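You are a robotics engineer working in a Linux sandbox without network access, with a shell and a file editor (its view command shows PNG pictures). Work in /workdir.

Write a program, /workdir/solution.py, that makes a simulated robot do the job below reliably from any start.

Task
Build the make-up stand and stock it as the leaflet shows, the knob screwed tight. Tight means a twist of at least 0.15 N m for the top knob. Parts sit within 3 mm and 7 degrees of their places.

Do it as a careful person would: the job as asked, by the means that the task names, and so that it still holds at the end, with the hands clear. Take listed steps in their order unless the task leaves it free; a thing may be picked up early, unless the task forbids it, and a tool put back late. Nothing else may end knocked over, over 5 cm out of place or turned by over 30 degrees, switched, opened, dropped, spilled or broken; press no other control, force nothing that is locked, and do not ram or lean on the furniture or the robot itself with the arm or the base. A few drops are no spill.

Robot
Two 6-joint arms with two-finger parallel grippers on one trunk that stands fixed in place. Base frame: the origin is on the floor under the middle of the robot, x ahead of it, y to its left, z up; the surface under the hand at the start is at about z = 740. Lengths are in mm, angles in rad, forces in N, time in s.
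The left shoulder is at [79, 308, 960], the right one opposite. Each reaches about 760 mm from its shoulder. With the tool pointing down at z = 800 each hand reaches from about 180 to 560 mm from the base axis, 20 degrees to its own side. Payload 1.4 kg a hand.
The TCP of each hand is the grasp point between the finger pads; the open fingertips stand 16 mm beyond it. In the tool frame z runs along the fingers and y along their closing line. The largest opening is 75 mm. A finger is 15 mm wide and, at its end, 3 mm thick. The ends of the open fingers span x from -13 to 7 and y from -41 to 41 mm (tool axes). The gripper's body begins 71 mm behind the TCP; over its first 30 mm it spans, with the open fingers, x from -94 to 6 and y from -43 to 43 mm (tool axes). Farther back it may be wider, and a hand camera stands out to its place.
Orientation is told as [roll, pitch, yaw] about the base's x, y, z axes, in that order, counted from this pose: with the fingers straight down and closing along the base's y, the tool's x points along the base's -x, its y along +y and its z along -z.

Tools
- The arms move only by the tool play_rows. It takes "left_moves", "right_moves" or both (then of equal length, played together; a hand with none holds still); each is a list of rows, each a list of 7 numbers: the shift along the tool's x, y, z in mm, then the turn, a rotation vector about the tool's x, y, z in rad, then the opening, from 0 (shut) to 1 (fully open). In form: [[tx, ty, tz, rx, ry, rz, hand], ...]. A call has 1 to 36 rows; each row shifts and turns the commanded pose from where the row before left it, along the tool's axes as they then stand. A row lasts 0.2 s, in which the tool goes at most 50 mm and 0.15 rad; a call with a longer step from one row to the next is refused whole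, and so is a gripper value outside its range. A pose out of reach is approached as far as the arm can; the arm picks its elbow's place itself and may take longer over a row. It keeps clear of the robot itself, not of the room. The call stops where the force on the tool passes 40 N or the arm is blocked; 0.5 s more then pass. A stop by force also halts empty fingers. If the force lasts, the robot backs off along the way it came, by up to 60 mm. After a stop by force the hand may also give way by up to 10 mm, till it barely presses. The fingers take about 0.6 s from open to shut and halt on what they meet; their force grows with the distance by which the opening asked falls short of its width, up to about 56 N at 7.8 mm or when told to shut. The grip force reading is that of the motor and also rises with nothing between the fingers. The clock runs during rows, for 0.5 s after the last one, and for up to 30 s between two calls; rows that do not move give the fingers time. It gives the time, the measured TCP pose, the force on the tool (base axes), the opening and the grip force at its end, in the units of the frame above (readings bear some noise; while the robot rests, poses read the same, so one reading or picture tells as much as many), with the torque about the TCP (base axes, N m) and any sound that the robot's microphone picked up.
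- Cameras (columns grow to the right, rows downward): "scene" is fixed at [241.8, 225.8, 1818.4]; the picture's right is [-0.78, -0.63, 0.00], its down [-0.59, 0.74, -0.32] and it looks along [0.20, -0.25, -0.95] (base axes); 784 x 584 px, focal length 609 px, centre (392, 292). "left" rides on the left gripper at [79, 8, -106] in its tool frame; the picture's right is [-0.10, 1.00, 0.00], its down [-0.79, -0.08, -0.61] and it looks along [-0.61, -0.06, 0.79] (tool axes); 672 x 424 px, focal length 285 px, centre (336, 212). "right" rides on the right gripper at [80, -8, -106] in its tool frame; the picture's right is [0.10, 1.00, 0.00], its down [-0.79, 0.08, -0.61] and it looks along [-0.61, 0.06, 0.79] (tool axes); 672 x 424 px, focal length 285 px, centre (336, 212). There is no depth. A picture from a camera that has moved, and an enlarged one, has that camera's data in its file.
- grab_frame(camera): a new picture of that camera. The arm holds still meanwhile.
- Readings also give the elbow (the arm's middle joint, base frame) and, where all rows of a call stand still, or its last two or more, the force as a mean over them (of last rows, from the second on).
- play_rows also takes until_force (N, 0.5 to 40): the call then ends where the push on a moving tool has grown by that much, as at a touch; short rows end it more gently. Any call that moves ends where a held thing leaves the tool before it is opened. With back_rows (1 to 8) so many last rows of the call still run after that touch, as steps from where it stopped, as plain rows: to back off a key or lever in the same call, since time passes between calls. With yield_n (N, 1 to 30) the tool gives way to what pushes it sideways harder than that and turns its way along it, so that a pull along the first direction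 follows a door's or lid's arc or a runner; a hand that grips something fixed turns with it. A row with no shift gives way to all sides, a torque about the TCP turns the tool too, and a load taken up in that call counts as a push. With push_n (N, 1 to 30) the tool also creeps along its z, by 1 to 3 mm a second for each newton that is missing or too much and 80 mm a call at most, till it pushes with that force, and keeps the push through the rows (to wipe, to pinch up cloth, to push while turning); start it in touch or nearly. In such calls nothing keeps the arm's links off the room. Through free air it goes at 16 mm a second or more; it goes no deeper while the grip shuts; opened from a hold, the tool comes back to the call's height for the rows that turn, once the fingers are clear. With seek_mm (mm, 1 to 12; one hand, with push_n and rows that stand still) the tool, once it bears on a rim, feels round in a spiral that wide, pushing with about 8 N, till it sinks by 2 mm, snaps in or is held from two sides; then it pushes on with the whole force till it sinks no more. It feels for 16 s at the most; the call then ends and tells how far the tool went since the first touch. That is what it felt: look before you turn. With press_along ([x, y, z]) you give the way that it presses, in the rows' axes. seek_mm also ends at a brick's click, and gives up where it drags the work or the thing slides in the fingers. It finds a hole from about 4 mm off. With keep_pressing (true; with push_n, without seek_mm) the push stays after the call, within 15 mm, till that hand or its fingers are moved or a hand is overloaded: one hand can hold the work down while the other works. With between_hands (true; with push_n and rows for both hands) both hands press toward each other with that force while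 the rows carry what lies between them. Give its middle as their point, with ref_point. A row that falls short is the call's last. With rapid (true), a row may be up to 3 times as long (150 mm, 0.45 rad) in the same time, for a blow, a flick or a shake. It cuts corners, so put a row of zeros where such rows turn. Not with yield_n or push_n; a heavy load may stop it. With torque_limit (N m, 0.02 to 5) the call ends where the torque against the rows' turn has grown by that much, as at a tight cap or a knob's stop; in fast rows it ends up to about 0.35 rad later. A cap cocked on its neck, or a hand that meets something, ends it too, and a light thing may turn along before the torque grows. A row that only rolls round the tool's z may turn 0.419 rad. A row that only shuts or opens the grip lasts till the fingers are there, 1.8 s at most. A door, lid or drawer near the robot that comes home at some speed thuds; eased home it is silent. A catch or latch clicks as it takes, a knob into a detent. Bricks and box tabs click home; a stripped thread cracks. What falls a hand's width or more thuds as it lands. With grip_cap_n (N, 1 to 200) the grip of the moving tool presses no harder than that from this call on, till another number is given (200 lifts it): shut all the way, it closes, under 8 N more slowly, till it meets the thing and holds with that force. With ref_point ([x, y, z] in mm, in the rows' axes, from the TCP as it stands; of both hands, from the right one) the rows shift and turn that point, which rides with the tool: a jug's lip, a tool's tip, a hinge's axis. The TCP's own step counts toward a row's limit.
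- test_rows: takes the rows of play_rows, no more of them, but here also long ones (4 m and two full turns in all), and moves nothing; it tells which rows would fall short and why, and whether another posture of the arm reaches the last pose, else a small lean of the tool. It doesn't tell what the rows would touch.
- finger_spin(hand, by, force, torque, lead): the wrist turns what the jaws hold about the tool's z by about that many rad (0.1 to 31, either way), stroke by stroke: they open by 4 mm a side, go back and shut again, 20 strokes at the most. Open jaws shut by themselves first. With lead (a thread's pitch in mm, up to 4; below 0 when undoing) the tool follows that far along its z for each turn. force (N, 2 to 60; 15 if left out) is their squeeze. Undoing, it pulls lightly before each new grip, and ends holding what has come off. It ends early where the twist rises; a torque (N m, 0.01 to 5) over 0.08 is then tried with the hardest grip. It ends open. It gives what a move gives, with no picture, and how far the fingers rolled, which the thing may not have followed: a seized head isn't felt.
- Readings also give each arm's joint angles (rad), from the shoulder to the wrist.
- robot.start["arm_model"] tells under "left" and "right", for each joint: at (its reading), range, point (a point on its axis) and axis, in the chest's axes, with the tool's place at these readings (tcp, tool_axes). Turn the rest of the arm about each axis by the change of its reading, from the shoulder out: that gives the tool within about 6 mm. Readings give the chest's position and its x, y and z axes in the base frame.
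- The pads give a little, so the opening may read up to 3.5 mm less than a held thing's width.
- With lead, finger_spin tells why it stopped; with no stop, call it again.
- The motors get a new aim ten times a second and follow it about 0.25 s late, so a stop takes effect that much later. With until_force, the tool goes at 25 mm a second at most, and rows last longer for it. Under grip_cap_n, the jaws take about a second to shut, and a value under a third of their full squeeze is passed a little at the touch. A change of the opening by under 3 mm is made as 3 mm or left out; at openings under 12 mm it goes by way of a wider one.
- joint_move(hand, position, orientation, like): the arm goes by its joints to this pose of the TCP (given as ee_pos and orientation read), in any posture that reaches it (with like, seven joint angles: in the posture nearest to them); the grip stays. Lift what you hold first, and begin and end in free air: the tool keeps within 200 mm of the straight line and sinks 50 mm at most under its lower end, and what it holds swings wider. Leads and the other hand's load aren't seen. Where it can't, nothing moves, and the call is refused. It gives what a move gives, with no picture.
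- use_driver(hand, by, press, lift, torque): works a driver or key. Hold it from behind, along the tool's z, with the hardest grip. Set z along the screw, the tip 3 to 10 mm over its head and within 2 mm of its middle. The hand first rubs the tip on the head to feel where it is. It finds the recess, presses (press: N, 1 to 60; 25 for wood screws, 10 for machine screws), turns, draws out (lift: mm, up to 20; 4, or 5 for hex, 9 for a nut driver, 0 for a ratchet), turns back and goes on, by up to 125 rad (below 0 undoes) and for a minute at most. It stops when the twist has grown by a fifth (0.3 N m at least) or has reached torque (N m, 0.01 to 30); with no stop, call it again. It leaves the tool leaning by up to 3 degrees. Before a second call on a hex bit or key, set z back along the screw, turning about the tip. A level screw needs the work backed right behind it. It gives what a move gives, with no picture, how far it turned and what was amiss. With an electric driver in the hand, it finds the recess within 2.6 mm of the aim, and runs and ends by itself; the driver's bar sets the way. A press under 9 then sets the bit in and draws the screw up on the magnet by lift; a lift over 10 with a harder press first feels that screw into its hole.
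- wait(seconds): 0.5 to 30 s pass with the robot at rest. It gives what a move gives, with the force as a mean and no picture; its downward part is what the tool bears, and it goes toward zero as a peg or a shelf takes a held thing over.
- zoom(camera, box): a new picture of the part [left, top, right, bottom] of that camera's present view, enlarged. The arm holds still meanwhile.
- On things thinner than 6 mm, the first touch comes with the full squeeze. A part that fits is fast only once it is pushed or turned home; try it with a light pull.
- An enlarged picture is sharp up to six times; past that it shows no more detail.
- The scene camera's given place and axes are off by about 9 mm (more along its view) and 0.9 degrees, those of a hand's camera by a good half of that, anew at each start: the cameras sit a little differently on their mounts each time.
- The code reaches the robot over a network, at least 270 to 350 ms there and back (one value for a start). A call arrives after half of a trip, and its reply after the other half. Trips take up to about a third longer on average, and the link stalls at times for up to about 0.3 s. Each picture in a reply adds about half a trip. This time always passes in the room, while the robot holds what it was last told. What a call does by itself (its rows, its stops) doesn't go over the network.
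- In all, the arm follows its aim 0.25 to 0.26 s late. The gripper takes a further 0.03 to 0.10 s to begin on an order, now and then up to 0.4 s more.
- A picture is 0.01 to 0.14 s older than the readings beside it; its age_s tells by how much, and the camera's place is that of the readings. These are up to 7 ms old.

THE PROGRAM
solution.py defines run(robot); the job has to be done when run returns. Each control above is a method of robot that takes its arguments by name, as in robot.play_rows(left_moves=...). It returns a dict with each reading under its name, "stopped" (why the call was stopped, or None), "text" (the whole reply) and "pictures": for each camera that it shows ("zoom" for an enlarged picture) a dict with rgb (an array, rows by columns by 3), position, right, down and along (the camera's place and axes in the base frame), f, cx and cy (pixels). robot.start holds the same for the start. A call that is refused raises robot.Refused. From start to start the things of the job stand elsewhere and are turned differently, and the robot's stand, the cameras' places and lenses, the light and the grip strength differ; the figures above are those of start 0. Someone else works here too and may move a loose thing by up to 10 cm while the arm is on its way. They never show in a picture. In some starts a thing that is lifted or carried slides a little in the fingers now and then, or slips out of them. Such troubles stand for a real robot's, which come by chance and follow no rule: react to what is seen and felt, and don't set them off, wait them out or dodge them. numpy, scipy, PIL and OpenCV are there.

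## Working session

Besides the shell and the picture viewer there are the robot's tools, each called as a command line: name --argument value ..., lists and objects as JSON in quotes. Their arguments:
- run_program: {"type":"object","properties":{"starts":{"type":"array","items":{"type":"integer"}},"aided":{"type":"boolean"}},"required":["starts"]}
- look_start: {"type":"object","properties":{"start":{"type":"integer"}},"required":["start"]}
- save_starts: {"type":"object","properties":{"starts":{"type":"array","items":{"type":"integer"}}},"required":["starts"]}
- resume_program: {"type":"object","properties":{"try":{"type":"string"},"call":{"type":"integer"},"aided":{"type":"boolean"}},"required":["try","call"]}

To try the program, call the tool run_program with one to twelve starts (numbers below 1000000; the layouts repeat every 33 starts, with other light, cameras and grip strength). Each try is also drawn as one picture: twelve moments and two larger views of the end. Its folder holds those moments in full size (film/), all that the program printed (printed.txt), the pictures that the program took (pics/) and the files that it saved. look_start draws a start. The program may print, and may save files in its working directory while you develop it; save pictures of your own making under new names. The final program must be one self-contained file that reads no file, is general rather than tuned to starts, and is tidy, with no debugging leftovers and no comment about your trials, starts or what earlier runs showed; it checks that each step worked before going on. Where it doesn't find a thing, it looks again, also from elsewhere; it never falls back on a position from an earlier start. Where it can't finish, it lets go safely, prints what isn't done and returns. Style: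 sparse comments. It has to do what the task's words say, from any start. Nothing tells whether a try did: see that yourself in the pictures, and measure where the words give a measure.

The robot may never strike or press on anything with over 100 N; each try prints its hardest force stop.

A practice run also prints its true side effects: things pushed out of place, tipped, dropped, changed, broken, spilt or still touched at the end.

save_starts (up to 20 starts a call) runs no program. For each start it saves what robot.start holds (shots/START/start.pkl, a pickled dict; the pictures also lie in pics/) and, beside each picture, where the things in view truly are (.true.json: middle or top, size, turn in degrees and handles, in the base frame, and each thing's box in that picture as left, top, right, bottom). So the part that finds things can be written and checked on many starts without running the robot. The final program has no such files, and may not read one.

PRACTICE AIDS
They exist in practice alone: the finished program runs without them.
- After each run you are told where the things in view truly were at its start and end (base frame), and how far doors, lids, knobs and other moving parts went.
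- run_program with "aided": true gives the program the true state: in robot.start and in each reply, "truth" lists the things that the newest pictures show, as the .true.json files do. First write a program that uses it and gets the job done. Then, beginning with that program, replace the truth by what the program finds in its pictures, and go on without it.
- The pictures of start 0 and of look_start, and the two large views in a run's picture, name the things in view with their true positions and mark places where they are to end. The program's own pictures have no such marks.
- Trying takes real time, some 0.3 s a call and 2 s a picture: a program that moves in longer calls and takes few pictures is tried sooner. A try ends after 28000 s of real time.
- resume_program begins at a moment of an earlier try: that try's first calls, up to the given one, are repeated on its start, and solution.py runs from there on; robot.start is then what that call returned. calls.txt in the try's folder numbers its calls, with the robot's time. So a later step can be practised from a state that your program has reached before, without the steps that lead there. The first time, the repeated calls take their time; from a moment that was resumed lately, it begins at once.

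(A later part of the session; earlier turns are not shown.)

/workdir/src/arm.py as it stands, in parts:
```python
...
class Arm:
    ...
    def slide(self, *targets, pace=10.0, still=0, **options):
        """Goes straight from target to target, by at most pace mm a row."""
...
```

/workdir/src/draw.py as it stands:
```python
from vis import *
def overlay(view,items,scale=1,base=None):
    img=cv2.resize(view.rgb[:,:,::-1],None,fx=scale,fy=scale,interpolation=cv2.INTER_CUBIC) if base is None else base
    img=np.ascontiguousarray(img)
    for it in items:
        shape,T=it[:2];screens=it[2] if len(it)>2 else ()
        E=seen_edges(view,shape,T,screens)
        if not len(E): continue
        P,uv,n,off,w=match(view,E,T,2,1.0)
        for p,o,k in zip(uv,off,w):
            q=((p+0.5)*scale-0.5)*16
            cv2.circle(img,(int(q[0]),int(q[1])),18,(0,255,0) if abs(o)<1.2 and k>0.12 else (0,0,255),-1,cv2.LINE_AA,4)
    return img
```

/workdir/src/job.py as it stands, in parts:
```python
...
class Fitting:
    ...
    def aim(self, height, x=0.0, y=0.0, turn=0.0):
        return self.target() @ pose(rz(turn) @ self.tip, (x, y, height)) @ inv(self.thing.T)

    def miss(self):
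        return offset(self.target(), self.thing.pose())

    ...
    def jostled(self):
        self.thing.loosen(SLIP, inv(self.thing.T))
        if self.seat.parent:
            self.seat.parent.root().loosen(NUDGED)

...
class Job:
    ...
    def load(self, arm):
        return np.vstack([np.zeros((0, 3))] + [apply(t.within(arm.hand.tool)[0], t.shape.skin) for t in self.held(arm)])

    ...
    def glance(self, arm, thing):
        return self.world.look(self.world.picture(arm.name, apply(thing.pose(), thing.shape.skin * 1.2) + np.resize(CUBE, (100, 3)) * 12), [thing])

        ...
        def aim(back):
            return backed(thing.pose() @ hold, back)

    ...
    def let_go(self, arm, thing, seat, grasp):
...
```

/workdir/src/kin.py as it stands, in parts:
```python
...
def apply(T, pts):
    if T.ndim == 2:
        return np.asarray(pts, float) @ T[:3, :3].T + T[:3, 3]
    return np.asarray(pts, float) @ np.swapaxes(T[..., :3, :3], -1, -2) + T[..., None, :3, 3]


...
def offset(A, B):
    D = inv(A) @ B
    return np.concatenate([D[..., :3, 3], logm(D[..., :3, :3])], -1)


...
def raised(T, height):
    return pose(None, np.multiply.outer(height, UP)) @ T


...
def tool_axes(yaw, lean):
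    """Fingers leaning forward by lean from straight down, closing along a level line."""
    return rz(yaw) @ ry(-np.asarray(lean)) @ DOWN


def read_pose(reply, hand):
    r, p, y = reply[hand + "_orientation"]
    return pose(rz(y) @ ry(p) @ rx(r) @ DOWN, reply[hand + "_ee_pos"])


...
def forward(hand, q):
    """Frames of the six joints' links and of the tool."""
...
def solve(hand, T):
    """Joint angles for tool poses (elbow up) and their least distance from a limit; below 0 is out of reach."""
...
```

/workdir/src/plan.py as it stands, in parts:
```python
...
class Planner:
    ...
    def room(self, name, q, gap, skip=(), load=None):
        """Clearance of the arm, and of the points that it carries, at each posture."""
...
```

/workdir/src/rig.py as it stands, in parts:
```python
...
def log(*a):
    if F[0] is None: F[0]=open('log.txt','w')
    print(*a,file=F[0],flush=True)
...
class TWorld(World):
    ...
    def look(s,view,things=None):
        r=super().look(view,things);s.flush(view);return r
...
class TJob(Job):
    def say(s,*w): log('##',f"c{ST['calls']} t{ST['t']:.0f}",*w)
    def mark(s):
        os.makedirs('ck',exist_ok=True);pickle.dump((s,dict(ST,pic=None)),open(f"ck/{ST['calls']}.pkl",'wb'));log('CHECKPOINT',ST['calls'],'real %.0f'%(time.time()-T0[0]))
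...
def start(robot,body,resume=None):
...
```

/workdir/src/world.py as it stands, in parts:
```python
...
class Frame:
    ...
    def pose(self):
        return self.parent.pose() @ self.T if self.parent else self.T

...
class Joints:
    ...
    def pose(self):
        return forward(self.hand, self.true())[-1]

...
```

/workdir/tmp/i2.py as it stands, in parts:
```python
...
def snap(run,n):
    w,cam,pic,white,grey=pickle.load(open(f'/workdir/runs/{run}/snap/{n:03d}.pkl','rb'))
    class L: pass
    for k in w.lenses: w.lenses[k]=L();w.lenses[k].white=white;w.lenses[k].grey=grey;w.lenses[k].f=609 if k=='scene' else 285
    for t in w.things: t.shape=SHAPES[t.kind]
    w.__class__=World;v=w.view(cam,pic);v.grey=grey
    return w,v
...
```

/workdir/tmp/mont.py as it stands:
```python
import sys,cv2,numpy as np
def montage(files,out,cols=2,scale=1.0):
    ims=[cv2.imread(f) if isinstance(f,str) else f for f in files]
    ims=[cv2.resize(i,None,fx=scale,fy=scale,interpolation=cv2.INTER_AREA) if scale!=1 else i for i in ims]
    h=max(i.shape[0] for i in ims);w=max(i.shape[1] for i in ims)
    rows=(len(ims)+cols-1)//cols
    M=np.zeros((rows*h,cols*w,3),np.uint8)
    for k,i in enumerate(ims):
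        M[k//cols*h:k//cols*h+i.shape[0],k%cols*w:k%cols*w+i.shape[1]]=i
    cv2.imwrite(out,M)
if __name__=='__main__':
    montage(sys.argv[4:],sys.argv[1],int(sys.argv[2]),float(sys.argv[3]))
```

```bash
cd /workdir; grep -E '##|CHECK' runs/015_start8/log.txt | cut -c1-110 | tail -100; tail -42 runs/015_start8/log.txt | cut -c1-200 | head -28
```

```text
## c106 t210 at grasp [-1.8  1.8 -4.9] [-0.5  0.1  0.8]
## c107 t212 at grasp [-0.5  0.8 -0.6] [-0.1 -0.2 -0. ]
## c108 t213 gap 4.2 of 5
## c112 t220 look True True [  0.4 -14.1  30.1] [-0.4 -1.7 -2.6]
## c115 t225 look False True [-1.2 -1.1 24.4] [0.1 0.1 0.3]
## c117 t228 look False True [-0.9  0.6 22.5] [0.1 0.3 0.3]
## c120 t233 look False True [ 0.9 -0.2 20.2] [-0.   0.   0.2]
## c122 t236 look False True [-0.8  0.7 22.8] [0.1 0.3 0.2]
## c124 t238 look False True [-0.1  0.1 21.6] [0.  0.1 0.1]
## c126 t241 look False True [ 0.7 -0.5 15.1] [-0.  0.  0.]
## c126 t241 blocked
## c129 t246 look False True [ 1.1 -0.6 20.7] [-0.1 -0.1  0. ]
## c131 t249 look False True [-0.3  0.1 23.5] [-0.1  0.1  0.1]
## c133 t252 look False True [-0.3  0.2  8.2] [-0.1  0.  -0.1]
## c137 t258 put [-1.4  0.   0.2] [-0.2  0.1  0. ]
CHECKPOINT 137 real 478
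## c137 t258 MOVE panel [404.2 430. ] left lean 15 score 35 to [425.4   5.2 757.9]
## c139 t263 seen True [-0.6 -0.3  0.2]
## c142 t269 at grasp [-1.3 -1.1  0.6] [ 0.2 -0.2  0.7]
## c143 t270 gap 4.2 of 5
## c147 t277 look True True [  0.8   0.7 133.7] [-0.3  0.2 -0.7]
## c151 t285 look False True [ 2.3  2.  18.3] [0.1 0.1 0.1]
## c154 t290 look False True [ 1.2 -0.1 22.3] [-0.2 -0.   0.1]
## c156 t293 look False True [ 0.  -0.1 22. ] [-0.2 -0.   0.1]
## c158 t296 look False True [0.5 0.3 8.3] [-0.2 -0.1  0.3]
## c162 t302 put [-0.1 -0.6 -0.4] [-0.2 -0.1  0.1]
CHECKPOINT 162 real 554
## c162 t302 MOVE jar [579.8 -26.6] right lean 49 score 28 to [466.8  12.3 757.9]
## c165 t317 seen True [ 1.3 -0.2 -1.5]
## c168 t322 at grasp [-2.5  2.9  0.9] [-0.4 -0.7 -0.5]
## c169 t325 at grasp [-2.2 -0.2  1.6] [-0.  -0.5 -0.3]
## c170 t326 gap 37.2 of 39
## c174 t333 look True True [-3.5 -6.2 64.5] [-1.   0.6 -0.5]
## c177 t337 look True True [ 2.1 -0.4 10.4] [ 0.2  0.2 -0.1]
## c179 t340 look True True [-0.9  1.7  8.4] [ 0.3  0.3 -0.1]
## c181 t343 look True True [-0.4  1.8  9.8] [ 0.4  0.2 -0.1]
## c184 t348 look True True [ 1.3  1.  11.4] [ 0.1 -0.3  0.3]
## c186 t351 look True True [ 0.7  1.1 10.4] [ 0.2 -0.3  0.3]
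## c188 t354 look True True [ 1.7  0.1 11.9] [ 0.1 -0.4  0.2]
## c190 t357 look True True [ 0.   0.9 11. ] [ 0.2 -0.3  0.2]
## c192 t359 look True True [0.6 1.4 0.3] [ 0.6 -0.5  0.2]
## c195 t364 put [-0.1  0.6  0.4] [ 0.4 -0.7  0.2]
CHECKPOINT 195 real 667
## c195 t364 MOVE jar [300.4 440.5] left lean 0 score 30 to [386.9  16.1 758. ]
## c198 t376 seen True [-0.2  1.1 -0. ]
## c201 t381 at grasp [ 0.3 -0.3 -0.2] [-0.2 -0.2  0.4]
## c202 t383 gap 37.4 of 39
## c206 t393 look False True [ 0.2 -3.  34.8] [-0.   0.5  0.5]
## c209 t398 look False True [-0.  -1.9 10.5] [-0.1 -0.   0.2]
## c211 t401 look False True [0.3 0.3 9.1] [ 0.   0.2 -0. ]
## c213 t404 look False True [ 0.9  0.1 -0.9] [ 0.   0.2 -0.1]
## c216 t408 put [ 1.   0.3 -0.6] [ 0.7 -0.7 -0.1]
CHECKPOINT 216 real 740
## c216 t408 MOVE jar [272. 347.] left lean 0 score 31 to [470.3  90.1 757.8]
## c218 t416 seen True [ 0.   0.2 -0. ]
## c221 t421 at grasp [ 1.1 -0.3  0.9] [ 0.1  0.3 -0.2]
## c222 t423 gap 37.4 of 39
## c226 t430 look False True [ 3.8  2.7 60.6] [ 0.1 -0.5 -0.9]
## c229 t435 look False True [ 3.4  1.9 10.2] [-0.1 -0.3  0.2]
## c231 t438 look False True [-0.2 -0.7  9.8] [0.  0.1 0.3]
## c233 t440 look False True [-0.6 -0.6 -0.1] [-0.   0.2  0.3]
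## c236 t445 put [-0.4 -0.5 -0.3] [-0.   0.2  0.3]
CHECKPOINT 236 real 809
## c236 t445 MOVE jar [ 281. -110.] left lean 42 score 33 to [391.2  95.8 758. ]
## c238 t453 seen True [-0.  0.  0.]
## c241 t459 at grasp [0.6 0.1 0.3] [ 0.1 -0.2  0.2]
## c242 t461 gap 37.4 of 39
## c246 t467 look True True [-6.2 11.8 42.3] [1.3 0.9 0.9]
## c249 t472 look True True [ 0.8 -0.1 10.2] [-0.  -0.2 -0. ]
## c251 t475 look True True [ 1.9 -1.3  0.6] [-0.2 -0.3 -0.2]
## c254 t479 put [ 1.6 -1.   0. ] [ 0.1 -0.1 -0.2]
CHECKPOINT 254 real 870
## c254 t479 MOVE small tier [ 403.3 -122.8] right lean 25 score 33 to [428.3  54.7 834. ]
## c257 t490 seen True [ 0.5 -0.4 -0.2]
## c260 t496 at grasp [ 0.2 -1.2 -0.5] [ 0.5 -0.2  1. ]
## c261 t497 gap 27.6 of 28
## c265 t505 look True False [-4.6  1.1 44.7] [ 0.4 -2.1 -1.4]
## c268 t511 look True False [-1.   1.5 39.3] [0.5 0.3 0.2]
## c270 t514 look True False [-1.2  0.6 38.7] [0.3 0.5 0.1]
## c272 t517 look True False [-0.9  0.1 40.8] [0.2 0.3 0. ]
## c274 t520 look True False [ 0.2 -0.2 44.8] [-0.1  0.   0.1]
## c276 t523 look True False [-0.2  0.7 27.6] [0.1 0.  0.1]
## c278 t526 look True False [ 0.5  0.3 27.3] [-0.2 -0.1  0.1]
## c280 t528 look True False [ 0.4  0.  15.3] [-0.2 -0.2  0.1]
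## c286 t537 put [ 0.1 -0.1  1. ] [-0.  -0.5 -0. ]
CHECKPOINT 286 real 975
## c286 t537 MOVE knob [ 650.9 -243.7] right lean 34 score 34 to [428.6  53.3 860. ]
## c288 t542 seen True [ 0.3 -0.3 -0.2]
## c291 t547 at grasp [-3.  -1.1 -0.3] [ 0.2 -0.9 -0.2]
## c292 t549 at grasp [-1.9 -0.7  0.5] [ 0.3 -0.1  0.1]
## c293 t551 gap 28.1 of 28
## c297 t558 look True True [-5.4  0.5 24.5] [-0.3  0.3  0.5]
## c300 t563 look True True [-1.3 -0.6 12.2] [-0.1  0.3 -0. ]
## c303 t568 look True True [-0.6 -1.  15.4] [-0.1  0.3 -0.1]
## c305 t571 look True True [-0.3 -1.  15.1] [-0.1  0.2 -0.1]
## c307 t574 look True True [-0.9 -1.2 15.7] [-0.2  0.4 -0.1]
## c309 t577 look True True [-0.1 -1.  16.3] [ 0.1 -0.2 -0.1]
## c311 t579 look True True [ 0.4 -0.9 11.3] [ 0.3 -0.5 -0.1]
## c313 t582 look True True [ 0.4 -0.6 10.8] [ 0.4 -0.7 -0.2]
CHECKPOINT 313 real 1060
  c299 t563 play r n6 [438.8  59.4 911.6] F [3.3 2.9 1.1] gap 28.1 49.8  
  p118 right f542 sma:0.83/376/s2/d0.4 kno*:0.94/32/s0/d0.1
## c300 t563 look True True [-1.3 -0.6 12.2] [-0.1  0.3 -0. ]
  c301 t566 play r n7 [441.   61.  918.2] F [1.9 1.4 2. ] gap 28.1 50.1  
  c302 t568 play r n6 [439.6  59.5 915. ] F [2.9 3.1 0. ] gap 28.1 49.5  
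  p119 right f543 sma:0.83/374/s1/d0.3 kno*:0.94/32/s0/d0.1
## c303 t568 look True True [-0.6 -1.  15.4] [-0.1  0.3 -0.1]
  c304 t571 play r n7 [440.   59.5 914.8] F [3.5 4.1 1.5] gap 27.8 50.2  
  p120 right f543 sma:0.82/373/s0/d0.3 kno*:0.97/32/s0/d0.0
## c305 t571 look True True [-0.3 -1.  15.1] [-0.1  0.2 -0.1]
  c306 t574 play r n7 [438.8  59.5 915.5] F [5.4 4.9 0.9] gap 27.8 49.9  
  p121 right f542 sma:0.83/375/s1/d0.9 kno*:0.97/32/s0/d0.0
## c307 t574 look True True [-0.9 -1.2 15.7] [-0.2  0.4 -0.1]
  c308 t577 play r n6 [439.6  59.7 916. ] F [3.9 4.8 1.1] gap 27.8 49.7  
  p122 right f543 sma:0.81/372/s1/d0.4 kno*:0.94/32/s0/d0.1
## c309 t577 look True True [-0.1 -1.  16.3] [ 0.1 -0.2 -0.1]
  c310 t579 play r n5 [439.9  59.4 910.8] F [1.9 1.8 2.5] gap 27.8 49.6  
  p123 right f543 sma:0.81/378/s1/d0.4 kno*:0.94/32/s0/d0.1
## c311 t579 look True True [ 0.4 -0.9 11.3] [ 0.3 -0.5 -0.1]
  c312 t582 play r n4 [439.4  59.8 909.7] F [-2.4 -1.7  4.5] gap 27.8 50.4  
  p124 right f543 sma:0.83/376/s3/d1.0 kno*:0.94/32/s0/d0.0
## c313 t582 look True True [ 0.4 -0.6 10.8] [ 0.4 -0.7 -0.2]
CHECKPOINT 313 real 1060
Traceback (most recent call last):
  File "/workdir/src/rig.py", line 72, in start
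    try: body(j)
         ~~~~^^^
  File "solution.py", line 5, in body
```

View /workdir/runs/015_start8/film.png

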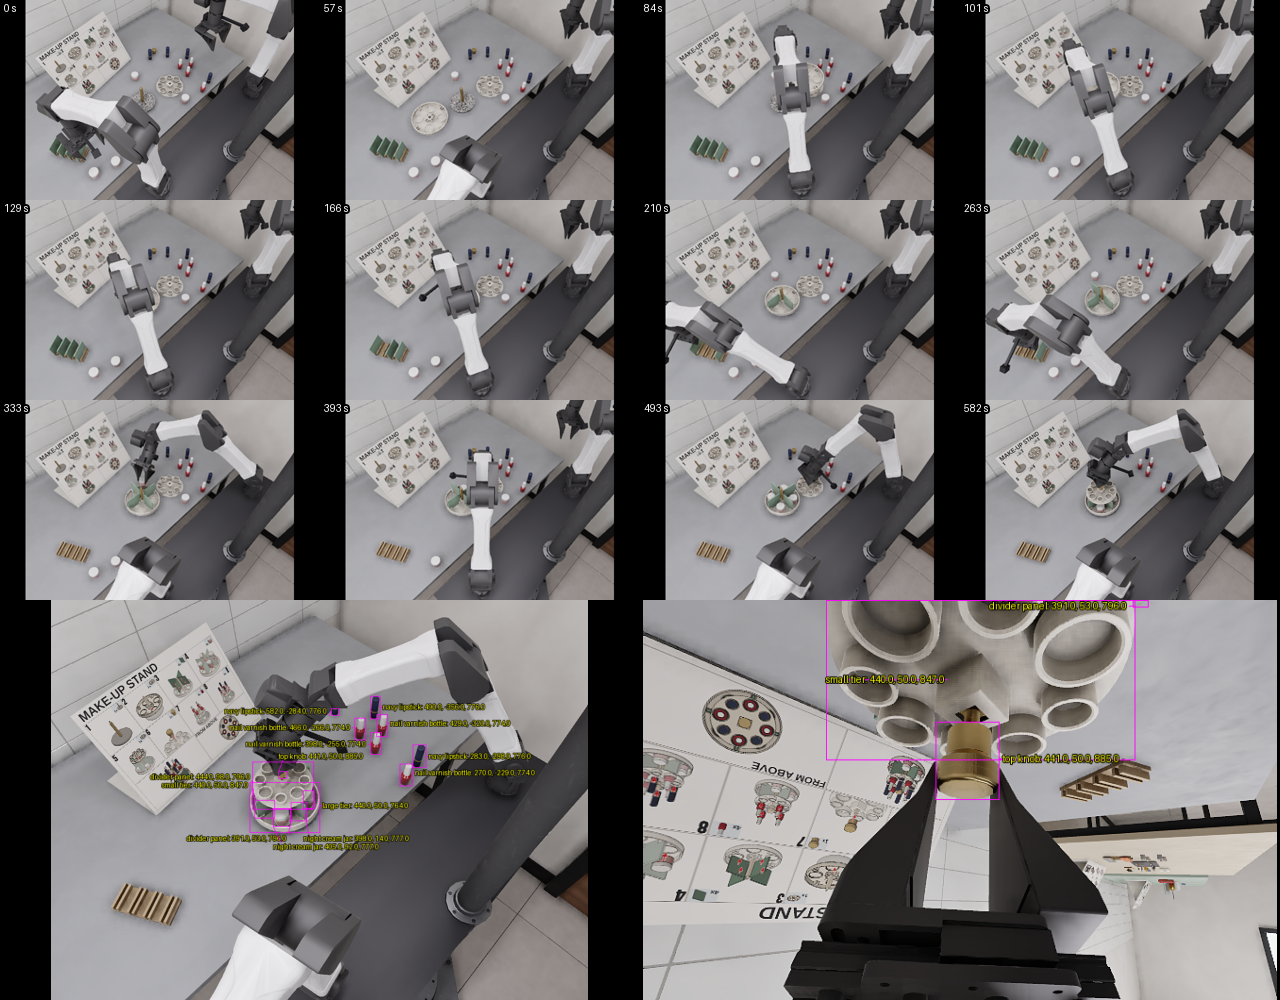

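```bash
cd /workdir
grep -A3 'c150 ' runs/015_start6/log.txt | cut -c1-900 | head -3
cat > solution.py <<'E'
import sys;sys.path.insert(0,'/workdir/src')
from rig import *
def body(j):
    f=j.fitting;arm=f.arm;knob=f.thing;w=j.world
    a=-np.arange(0,200,5)*DEG
    for sg in (1,-1):
        T=np.array([f.aim(8,turn=sg*x) for x in a]);q,m=solve(arm.name,T)
        log('margin',sg,np.round(m*100));log('room',j.plan.room(arm.name,q,28,[knob]))
    for k in range(1,4):
        arm.slide(f.aim(7,turn=-k*15*DEG+7*DEG),f.aim(7,turn=-k*15*DEG),pace=14,still=2)
        r=w.robot.wait(seconds=.5);log(r['right_ft_torque'])
        f.jostled();f.look()
    f.goal=f.goal@pose(rz(-45*DEG))
    j.mark()
    j.let_go(arm,knob,f.seat,j.grasp)
    j.say('left',f.miss()[:3],np.degrees(f.miss()[3:]))
    j.glance(arm,knob)
    j.say('left',f.miss()[:3],np.degrees(f.miss()[3:]))
    j.mark()
def run(robot): start(robot,body,resume=('015_start8',313))
E
```

```text
  c150 t294 play r n31 [280.5 149.8 829.5] F [-1.5 -4.8  2.2] gap 52.6 0.2   right hand out of reach, approached as far as the arm can: row 27 (row 27: the arm would meet the robot's body; short by 12.0 mm and 0.017 rad)
  p59 right f285 lar:0.84/122/s3/d2.3 rac:0.83/112/s1/d1.7 bas:0.73/77/s1/d0.7 pan:0.77/47/s0/d0.1 pan:1.00/22/s1/d0.6 pan:0.83/35/s0/d0.6 jar:0.83/36/s5/d1.6 jar:0.80/96/s4/d2.8 jar:0.86/95/s2/d1.1 jar:0.81/96/s3/d1.3 var:0.78/72/s1/d0.6
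## c151 t294 seen True [-0.3  0.1  0.4]
```

resume_program --try "015_start8" --call 313

```text
start 8: the program ran to its end; ended at 602 s after 13 calls; force stops 0; side effects: none; picture: runs/016_start8/film.png
truly, at the start (base frame, mm): large tier middle [481.0, 228.0, 750.0], turned -87.0 degrees; small tier middle [414.0, -126.0, 753.0], turned -179.0 degrees; divider panel middle [418.0, 425.0, 786.0], turned -60.0 degrees; night cream jar middle [313.0, 436.0, 759.0], turned 61.0 degrees; nail varnish bottle middle [270.0, -229.0, 774.0], turned -148.0 degrees; navy lipstick middle [490.0, -356.0, 776.0], turned -28.0 degrees; divider panel middle [451.0, 445.0, 786.0], turned -60.0 degrees; night cream jar middle [286.0, 344.0, 759.0], turned -147.0 degrees; nail varnish bottle middle [429.0, -320.0, 774.0], turned -173.0 degrees; navy lipstick middle [582.0, -284.0, 776.0], turned 42.0 degrees; divider panel middle [484.0, 464.0, 786.0], turned -60.0 degrees; night cream jar middle [590.0, -31.0, 759.0], turned 42.0 degrees; nail varnish bottle middle [466.0, -266.0, 774.0], turned 58.0 degrees; navy lipstick middle [642.0, -196.0, 776.0], turned 24.0 degrees; divider panel middle [517.0, 483.0, 786.0], turned -60.0 degrees; night cream jar middle [292.0, -112.0, 759.0], turned -62.0 degrees
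truly, at the end (base frame, mm): large tier middle [440.0, 50.0, 764.0], turned -94.0 degrees; small tier middle [440.0, 50.0, 847.0], turned -91.0 degrees; divider panel middle [437.0, 2.0, 796.0], turned -94.0 degrees; night cream jar middle [398.0, 14.0, 777.0], turned -116.0 degrees; nail varnish bottle middle [270.0, -229.0, 774.0], turned -148.0 degrees; navy lipstick middle [490.0, -356.0, 776.0], turned -28.0 degrees; divider panel middle [391.0, 53.0, 796.0], turned -4.0 degrees; night cream jar middle [482.0, 85.0, 777.0], turned -106.0 degrees; nail varnish bottle middle [429.0, -320.0, 774.0], turned -173.0 degrees; navy lipstick middle [582.0, -284.0, 776.0], turned 42.0 degrees; divider panel middle [444.0, 98.0, 796.0], turned -94.0 degrees; night cream jar middle [477.0, 6.0, 777.0], turned 73.0 degrees; nail varnish bottle middle [466.0, -266.0, 774.0], turned 58.0 degrees; navy lipstick middle [642.0, -196.0, 776.0], turned 24.0 degrees; divider panel middle [489.0, 46.0, 796.0], turned -4.0 degrees; night cream jar middle [405.0, 92.0, 777.0], turned -50.0 degrees
missing [] seated 10 real 52 326 129
```

```bash
cd /workdir; cut -c1-260 runs/016_start8/log.txt; ls runs/016_start8 runs/016_start8/ov
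```

```text
margin 1 [  89.   89.   88.   87.   84.   82.   78.   74.   69.   63.   57.   50.   42.   35.   27.   18.    6.  -12.  -24.  -29.  -34.  -39.  -43.  -47.  -52.  -58.  -63.  -68.  -73.  -77.  -80.  -83.  -86.
  -91.  -98. -105. -111. -113. -106. -100.]
room [16.1 16.1 16.1 16.1 16.1 16.1 16.1 16.1 16.1 16.1 16.1 16.1 16.1 16.1 16.1 16.1 16.1 16.1 10.1  5.8  7.  12.3 14.3 16.3 14.4 13.1 12.6 12.  12.  13.  15.  17.3 19.5 21.5 22.9 24.2 25.3 25.5 24.4
 23.2]
margin -1 [  89.   88.   87.   84.   81.   78.   73.   68.   63.   56.   49.   42.   34.   26.   18.    5.  -15.  -25.  -30.  -35.  -40.  -44.  -48.  -52.  -58.  -64.  -69.  -73.  -77.  -81.  -84.  -86.  -93.
 -100. -106. -113. -111. -105.  -98.  -91.]
room [16.1 16.1 16.1 16.1 16.1 16.1 16.1 16.1 16.1 16.1 16.1 16.1 16.1 16.1 16.1 16.1 16.1  9.7  5.8  7.6 12.8 14.8 16.  14.2 13.  12.7 12.1 12.1 13.3 15.3 17.6 19.8 21.7 23.2 24.4 25.5 25.3 24.2 22.9
 21.5]
  c314 t585 play r n9 [437.9  60.3 907.1] F [-6.7 -6.9 -2.1] gap 27.8 50.3  
  c315 t586 wait r n0 [438.   60.3 907.1] F [-6.9 -6.  -2. ] gap 27.8 50.5 {'seconds': np.float64(0.5)} 
[0.04, -0.05, 0.11]
  p125 right f564 sma:0.78/356/s1/d1.5 kno*:0.94/32/s0/d0.2
## c316 t586 look True True [-0.9 -0.2  8.1] [  0.4  -0.  -14.6]
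  c317 t590 play r n9 [437.3  61.1 906.4] F [-6.5 -8.3 -1.6] gap 27.8 50.6  
  c318 t591 wait r n0 [437.3  61.1 906.5] F [-6.6 -6.2 -1.5] gap 27.8 50.0 {'seconds': np.float64(0.5)} 
[0.06, 0.02, 0.09]
  p126 right f638 sma:0.77/311/s2/d1.9 kno*:0.97/32/s0/d0.1
## c319 t591 look True True [-1.1 -0.2  8.1] [  0.2  -0.1 -29.8]
  c320 t595 play r n9 [437.4  60.9 905.8] F [-6.  -8.6 -2.6] gap 27.8 50.0  
  c321 t596 wait r n0 [437.4  60.9 905.8] F [-5.2 -7.5 -2.2] gap 27.8 49.9 {'seconds': np.float64(0.5)} 
[0.01, 0.0, 0.1]
  p127 right f577 sma:0.82/343/s1/d1.2 kno*:0.97/32/s0/d0.1
## c322 t596 look True True [-1.2  0.   8.1] [  0.2  -0.  -44.3]
CHECKPOINT 322 real 43
  c323 t598 play r n1 [437.8  61.4 906.4] F [-6.  -6.8 -0.4] gap 48.9 0.0  
  c324 t601 play r n7 [409.4  60.8 943.6] F [ 0.9  1.  -3.5] gap 48.9 0.1  
  p128 right f285 sma:0.96/383/s4/d1.8 kno:0.88/50/s0/d0.5
## c325 t601 left [-0.4 -0.7  8.2] [ 0.3 -0.3  0.7]
  p129 right f835 kno:0.86/50/s0/d0.8
## c326 t601 left [-0.8 -0.9  8.5] [ 0.2 -0.2  0.7]
CHECKPOINT 326 real 52
left [ 0.1 -0.8  0.4  2.5  1.2  0.   0.5  0.6  0.8] [ 1.7  0.2 -0.2]
right [ 0.1  0.3 -0.3  2.8  0.3  1.3  0.1  0.3  0. ] [1.2 0.3 1.1]
runs/016_start8:
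calls.txt
ck
film
film.png
lay.pkl
log.txt
ov
pics
printed.txt
snap
solution.py

runs/016_start8/ov:
125.jpg
126.jpg
127.jpg
128.jpg
129.jpg
```

View /workdir/runs/016_start8/film.png

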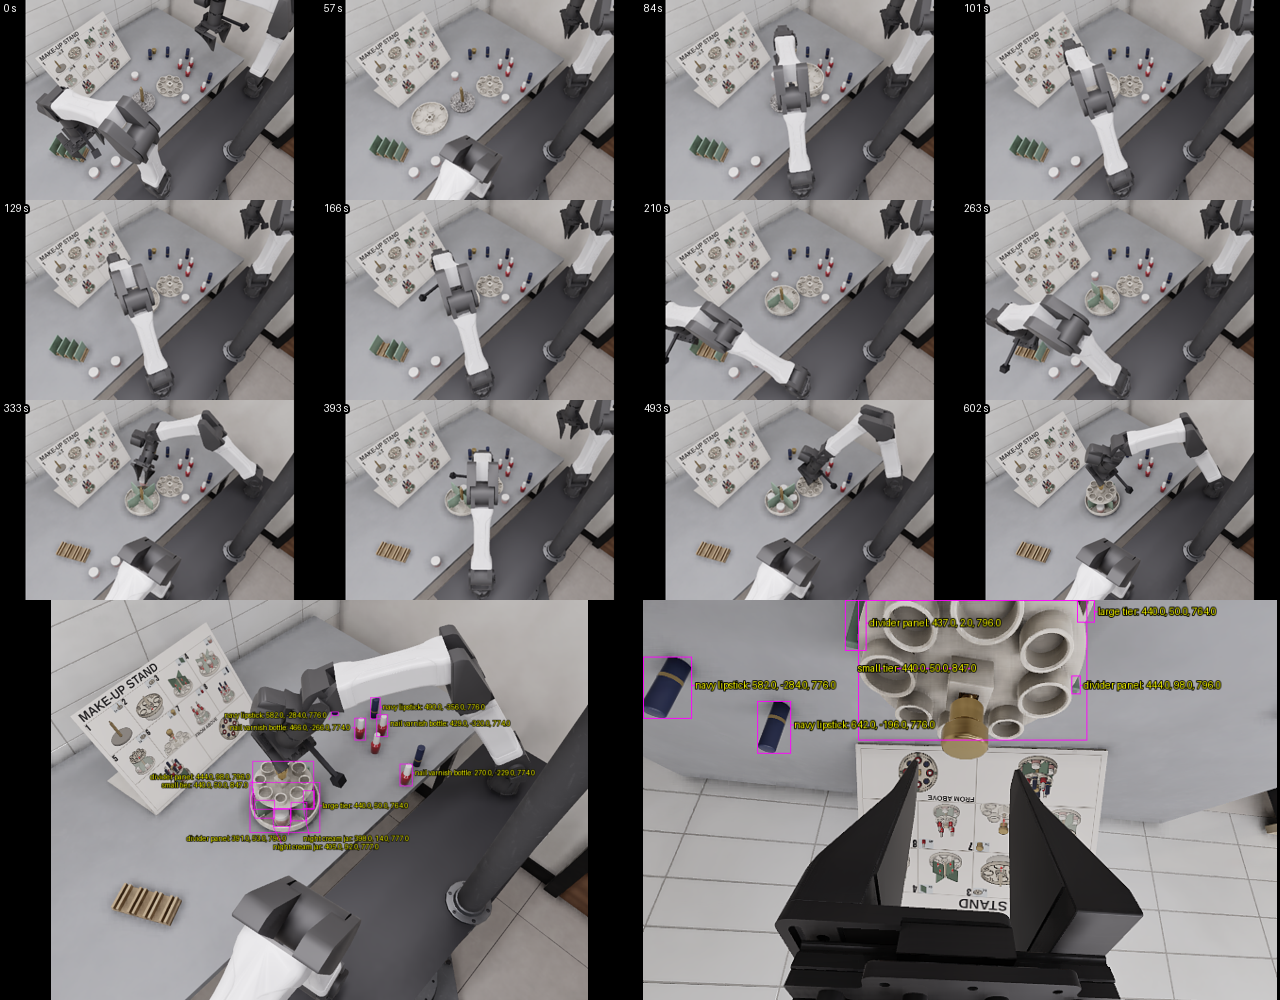

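View /workdir/runs/015_start6/film.png

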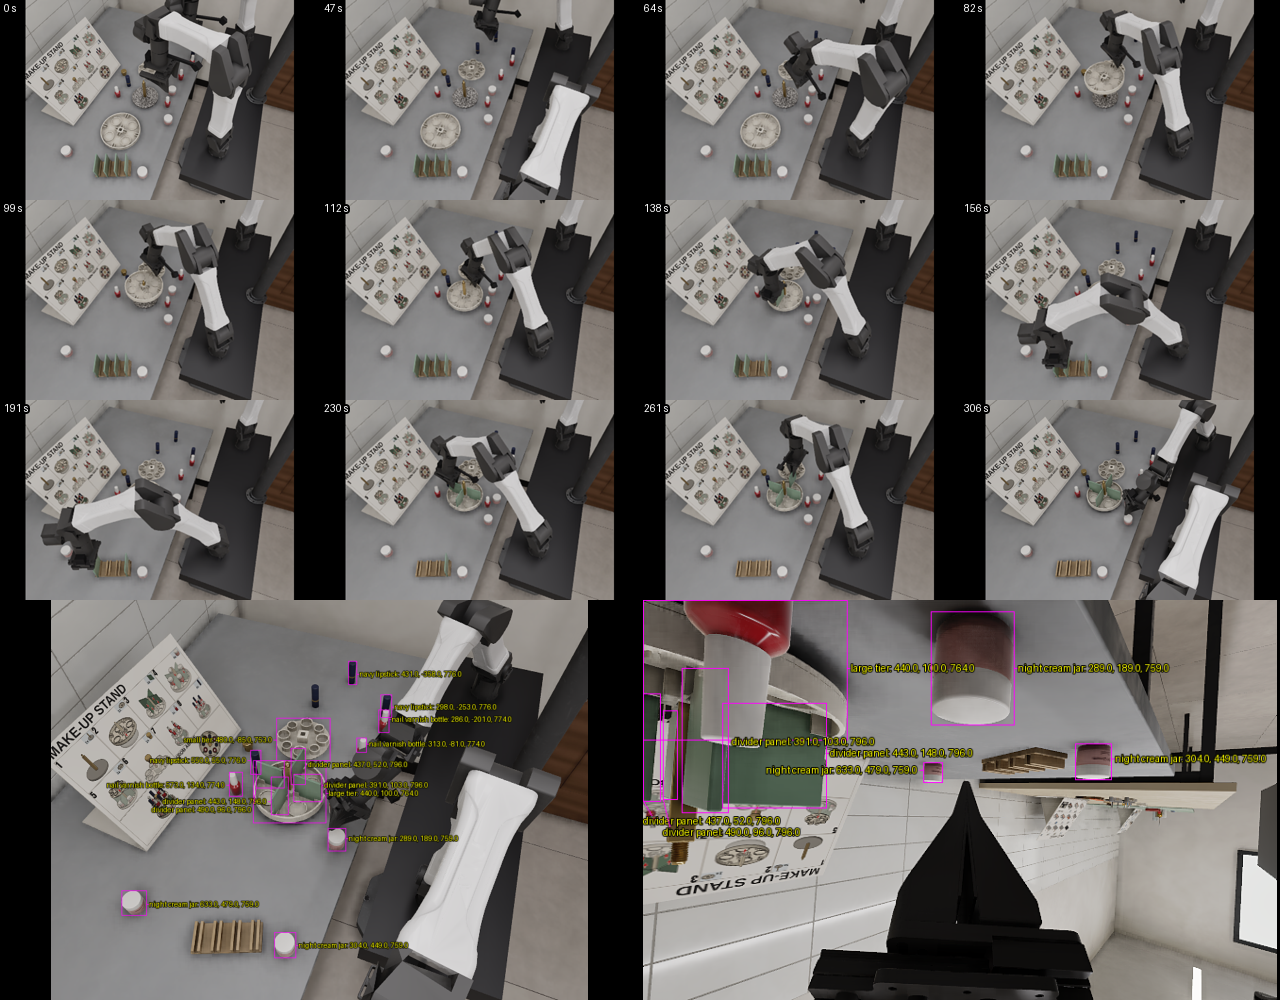

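```bash
cd /workdir; cat tmp/i2.py; cat > tmp/j1.py <<'E'
import sys;sys.path.insert(0,'/workdir/src');sys.path.insert(0,'/workdir/tmp')
from i2 import *
for n in (59,60):
    w,v=snap('015_start6',n)
    h=w.hands['right'];print(np.degrees(h.joints.q));fr=forward('right',h.joints.q)
    for T in fr: print(T[:3,3])
    print(np.degrees(Rot.from_matrix(fr[-1][:3,:3]@DOWN).as_euler('ZYX')))
    print(apply(fr[-1],[(87,0,-115),(-94,0,-80)]))
    print(np.degrees(w.hands['left'].joints.q))
E
OMP_NUM_THREADS=1 python tmp/j1.py
```

```text
import sys;sys.path.insert(0,'/workdir/src');sys.path.insert(0,'/workdir/tmp')
from rig import *
from mont import montage
def snap(run,n):
    w,cam,pic,white,grey=pickle.load(open(f'/workdir/runs/{run}/snap/{n:03d}.pkl','rb'))
    class L: pass
    for k in w.lenses: w.lenses[k]=L();w.lenses[k].white=white;w.lenses[k].grey=grey;w.lenses[k].f=609 if k=='scene' else 285
    for t in w.things: t.shape=SHAPES[t.kind]
    w.__class__=World;v=w.view(cam,pic);v.grey=grey
    return w,v
def crop(v,T,lines,half=70,k=4):
    im=np.ascontiguousarray(cv2.resize(v.rgb[:,:,::-1],None,fx=k,fy=k,interpolation=cv2.INTER_CUBIC));al=[]
    for pts,c in lines:
        uv=(v.project(apply(T,pts))+.5)*k-.5;al.append(uv);cv2.polylines(im,[np.int32(uv*16)],True,c,1,cv2.LINE_AA,4)
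    c=np.vstack(al).mean(0).astype(int);h=half*k
    return cv2.copyMakeBorder(im,h,h,h,h,0)[c[1]:c[1]+2*h,c[0]:c[0]+2*h]
def ring(r,z): return rz(np.arange(40)*np.pi/20)[:,:,0]*r+z*UP
def sq(h,z): return np.array([(h,h,z),(h,-h,z),(-h,-h,z),(-h,h,z)],float)
if __name__=='__main__':
    ims=[]
    for n in(24,28,34):
        w,v=snap('011_start0',n);t=w.one('large tier');w.measure(v,t);T=t.within(v.eye)[0]
        ims.append(crop(v,T,[(sq(6,104),(0,255,0)),(sq(6,106),(255,0,0)),(ring(4,118),(0,255,0)),(ring(4,120),(255,0,0))],70 if n>24 else 35,4 if n>24 else 8))
    montage(ims,'a.png',3)
[ 68.3  33.  108.4  -6.  107.7  17. ]
[  60. -300.  960.]
[  67.4 -281.4  960. ]
[ 120.7 -147.8 1181.4]
[ 194.6   37.8 1027.3]
[213.8  86.  974.6]
[213.8  86.  974.6]
[280.3 149.9 829.4]
[ 44.  -47.2  -0.1]
[[177.   50.3 843.6]
 [283.9 153.5 952.8]]
[-84.4   0.6 101.3  76.1  90.    3.1]
[ 68.3  33.  108.4  -6.  107.7  17.1]
[  60. -300.  960.]
[  67.4 -281.4  960. ]
[ 120.6 -147.7 1181.3]
[ 194.5   37.9 1027.2]
[213.7  86.1 974.5]
[213.7  86.1 974.5]
[280.3 150.  829.4]
[ 44.  -47.3  -0.1]
[[176.9  50.5 843.5]
 [283.8 153.6 952.7]]
[-84.4   0.6 101.3  76.1  90.    3.1]
```

```bash
cd /workdir; cat > solution.py <<'E'
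import sys;sys.path.insert(0,'/workdir/src')
from plan import *
import pickle
def run(robot):
    rng=np.random.default_rng(1);out=[]
    while len(out)<420:
        name=('left','right')[len(out)%2];s=SIDE[name]
        lean=rng.choice([0,15,25,34,42,49,55])*DEG;yaw=rng.uniform(-130,130)*DEG
        p=np.array([rng.uniform(380,430),s*rng.uniform(-300,560),rng.choice([775,790,810,840,880,920,980,1050])])
        T=pose(tool_axes(yaw,lean),p+np.outer(np.arange(34),(-7,0,0)))
        q,m=solve(name,T)
        if m[:26].min()<0.03: continue
        T0=read_pose(robot.start,name);P=np.array([T0,raised(T[0],60),*T])
        rows=np.c_[offset(P[:-1],P[1:]),np.full(35,.6)]
        try: r=robot.test_rows(**{name+'_moves':rows.tolist()});t=r['text']
        except robot.Refused as e: t='REF '+str(e)
        out.append((name,T,m,t))
    pickle.dump(out,open('body.pkl','wb'))
E
```

```text
(no output)
```

run_program --starts '[6]'

```text
start 6: the program ran to its end; ended at 135 s after 420 calls; force stops 0; side effects: none; picture: runs/017_start6/film.png
truly, at the start (base frame, mm): large tier middle [470.0, 310.0, 750.0], turned -87.0 degrees; small tier middle [480.0, -85.0, 753.0], turned -79.0 degrees; divider panel middle [368.0, 451.0, 786.0], turned -68.0 degrees; night cream jar middle [304.0, 449.0, 759.0], turned -62.0 degrees; nail varnish bottle middle [573.0, 134.0, 774.0], turned 74.0 degrees; navy lipstick middle [550.0, 55.0, 776.0], turned -134.0 degrees; divider panel middle [404.0, 465.0, 786.0], turned -68.0 degrees; night cream jar middle [633.0, 479.0, 759.0], turned -90.0 degrees; nail varnish bottle middle [286.0, -201.0, 774.0], turned -147.0 degrees; navy lipstick middle [298.0, -253.0, 776.0], turned 112.0 degrees; divider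 panel middle [439.0, 480.0, 786.0], turned -68.0 degrees; night cream jar middle [289.0, 189.0, 759.0], turned 97.0 degrees; nail varnish bottle middle [313.0, -81.0, 774.0], turned -168.0 degrees; navy lipstick middle [431.0, -358.0, 776.0], turned 19.0 degrees; divider panel middle [474.0, 494.0, 786.0], turned -68.0 degrees; night cream jar middle [325.0, 24.0, 759.0], turned -63.0 degrees
truly, at the end (base frame, mm): large tier middle [470.0, 310.0, 750.0], turned -87.0 degrees; small tier middle [480.0, -85.0, 753.0], turned -79.0 degrees; divider panel middle [368.0, 451.0, 786.0], turned -68.0 degrees; night cream jar middle [304.0, 449.0, 759.0], turned -62.0 degrees; nail varnish bottle middle [573.0, 134.0, 774.0], turned 74.0 degrees; navy lipstick middle [550.0, 55.0, 776.0], turned -134.0 degrees; divider panel middle [404.0, 465.0, 786.0], turned -68.0 degrees; night cream jar middle [633.0, 479.0, 759.0], turned -90.0 degrees; nail varnish bottle middle [286.0, -201.0, 774.0], turned -147.0 degrees; navy lipstick middle [298.0, -253.0, 776.0], turned 112.0 degrees; divider panel middle [439.0, 480.0, 786.0], turned -68.0 degrees; night cream jar middle [289.0, 189.0, 759.0], turned 97.0 degrees; nail varnish bottle middle [313.0, -81.0, 774.0], turned -168.0 degrees; navy lipstick middle [431.0, -358.0, 776.0], turned 19.0 degrees; divider panel middle [474.0, 494.0, 786.0], turned -68.0 degrees; night cream jar middle [325.0, 24.0, 759.0], turned -63.0 degrees
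```

```bash
cd /workdir; cat > tmp/j2.py <<'E'
import sys,re,pickle;sys.path.insert(0,'/workdir/src')
from plan import *
from collections import Counter
np.set_printoptions(precision=0,suppress=True,linewidth=200)
out=pickle.load(open('runs/017_start6/body.pkl','rb'))
c=Counter()
for name,T,m,t in out:
    c[re.sub(r'[-\d.]+','N',t)[:200]]+=1
for k,v in c.most_common(8): print(v,k)
print([t for _,_,_,t in out if 'body' in t][0][:1500])
E
OMP_NUM_THREADS=1 python tmp/j2.py
```

```text
134 every row is in reach
47 left hand would fall short: row N, N, N, N, N, N, N, N, N, N, N, N, N, N, N, N, N, N, N, N, N, N, N, N, N, N, N, N, N, N, N, N, N, N, N (row N: the arm would meet the other arm; short by N mm and N ra
19 right hand would fall short: row N, N, N, N, N, N, N, N, N, N, N, N, N, N, N, N, N, N, N, N, N, N, N, N, N, N, N, N, N, N, N, N, N, N, N (row N: the arm would meet the other arm; short by N mm and N r
9 right hand would fall short: row N, N, N, N, N, N (row N: the arm would meet the robot's body; short by N mm and N rad; no clear posture reaches the last pose from here)
8 right hand would fall short: row N, N, N, N, N, N, N, N, N (row N: the arm would meet the robot's body; short by N mm and N rad; no clear posture reaches the last pose from here)
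7 right hand would fall short: row N (row N: joint N at its end (N is at the shoulder); short by N mm and N rad; another posture of the arm reaches the last pose)
7 right hand would fall short: row N, N, N, N (row N: the arm would meet the robot's body; short by N mm and N rad; no clear posture reaches the last pose from here; it does with the tool turned by [N, 
7 right hand would fall short: row N, N, N, N, N, N, N, N (row N: the arm would meet the robot's body; short by N mm and N rad; no clear posture reaches the last pose from here)
right hand would fall short: row 34, 35 (row 34: the arm would meet the robot's body; short by 7.0 mm and 0.0 rad; no clear posture reaches the last pose from here; it does with the tool turned by [-0.209, 0.471, -0.105] rad about the base axes)
```

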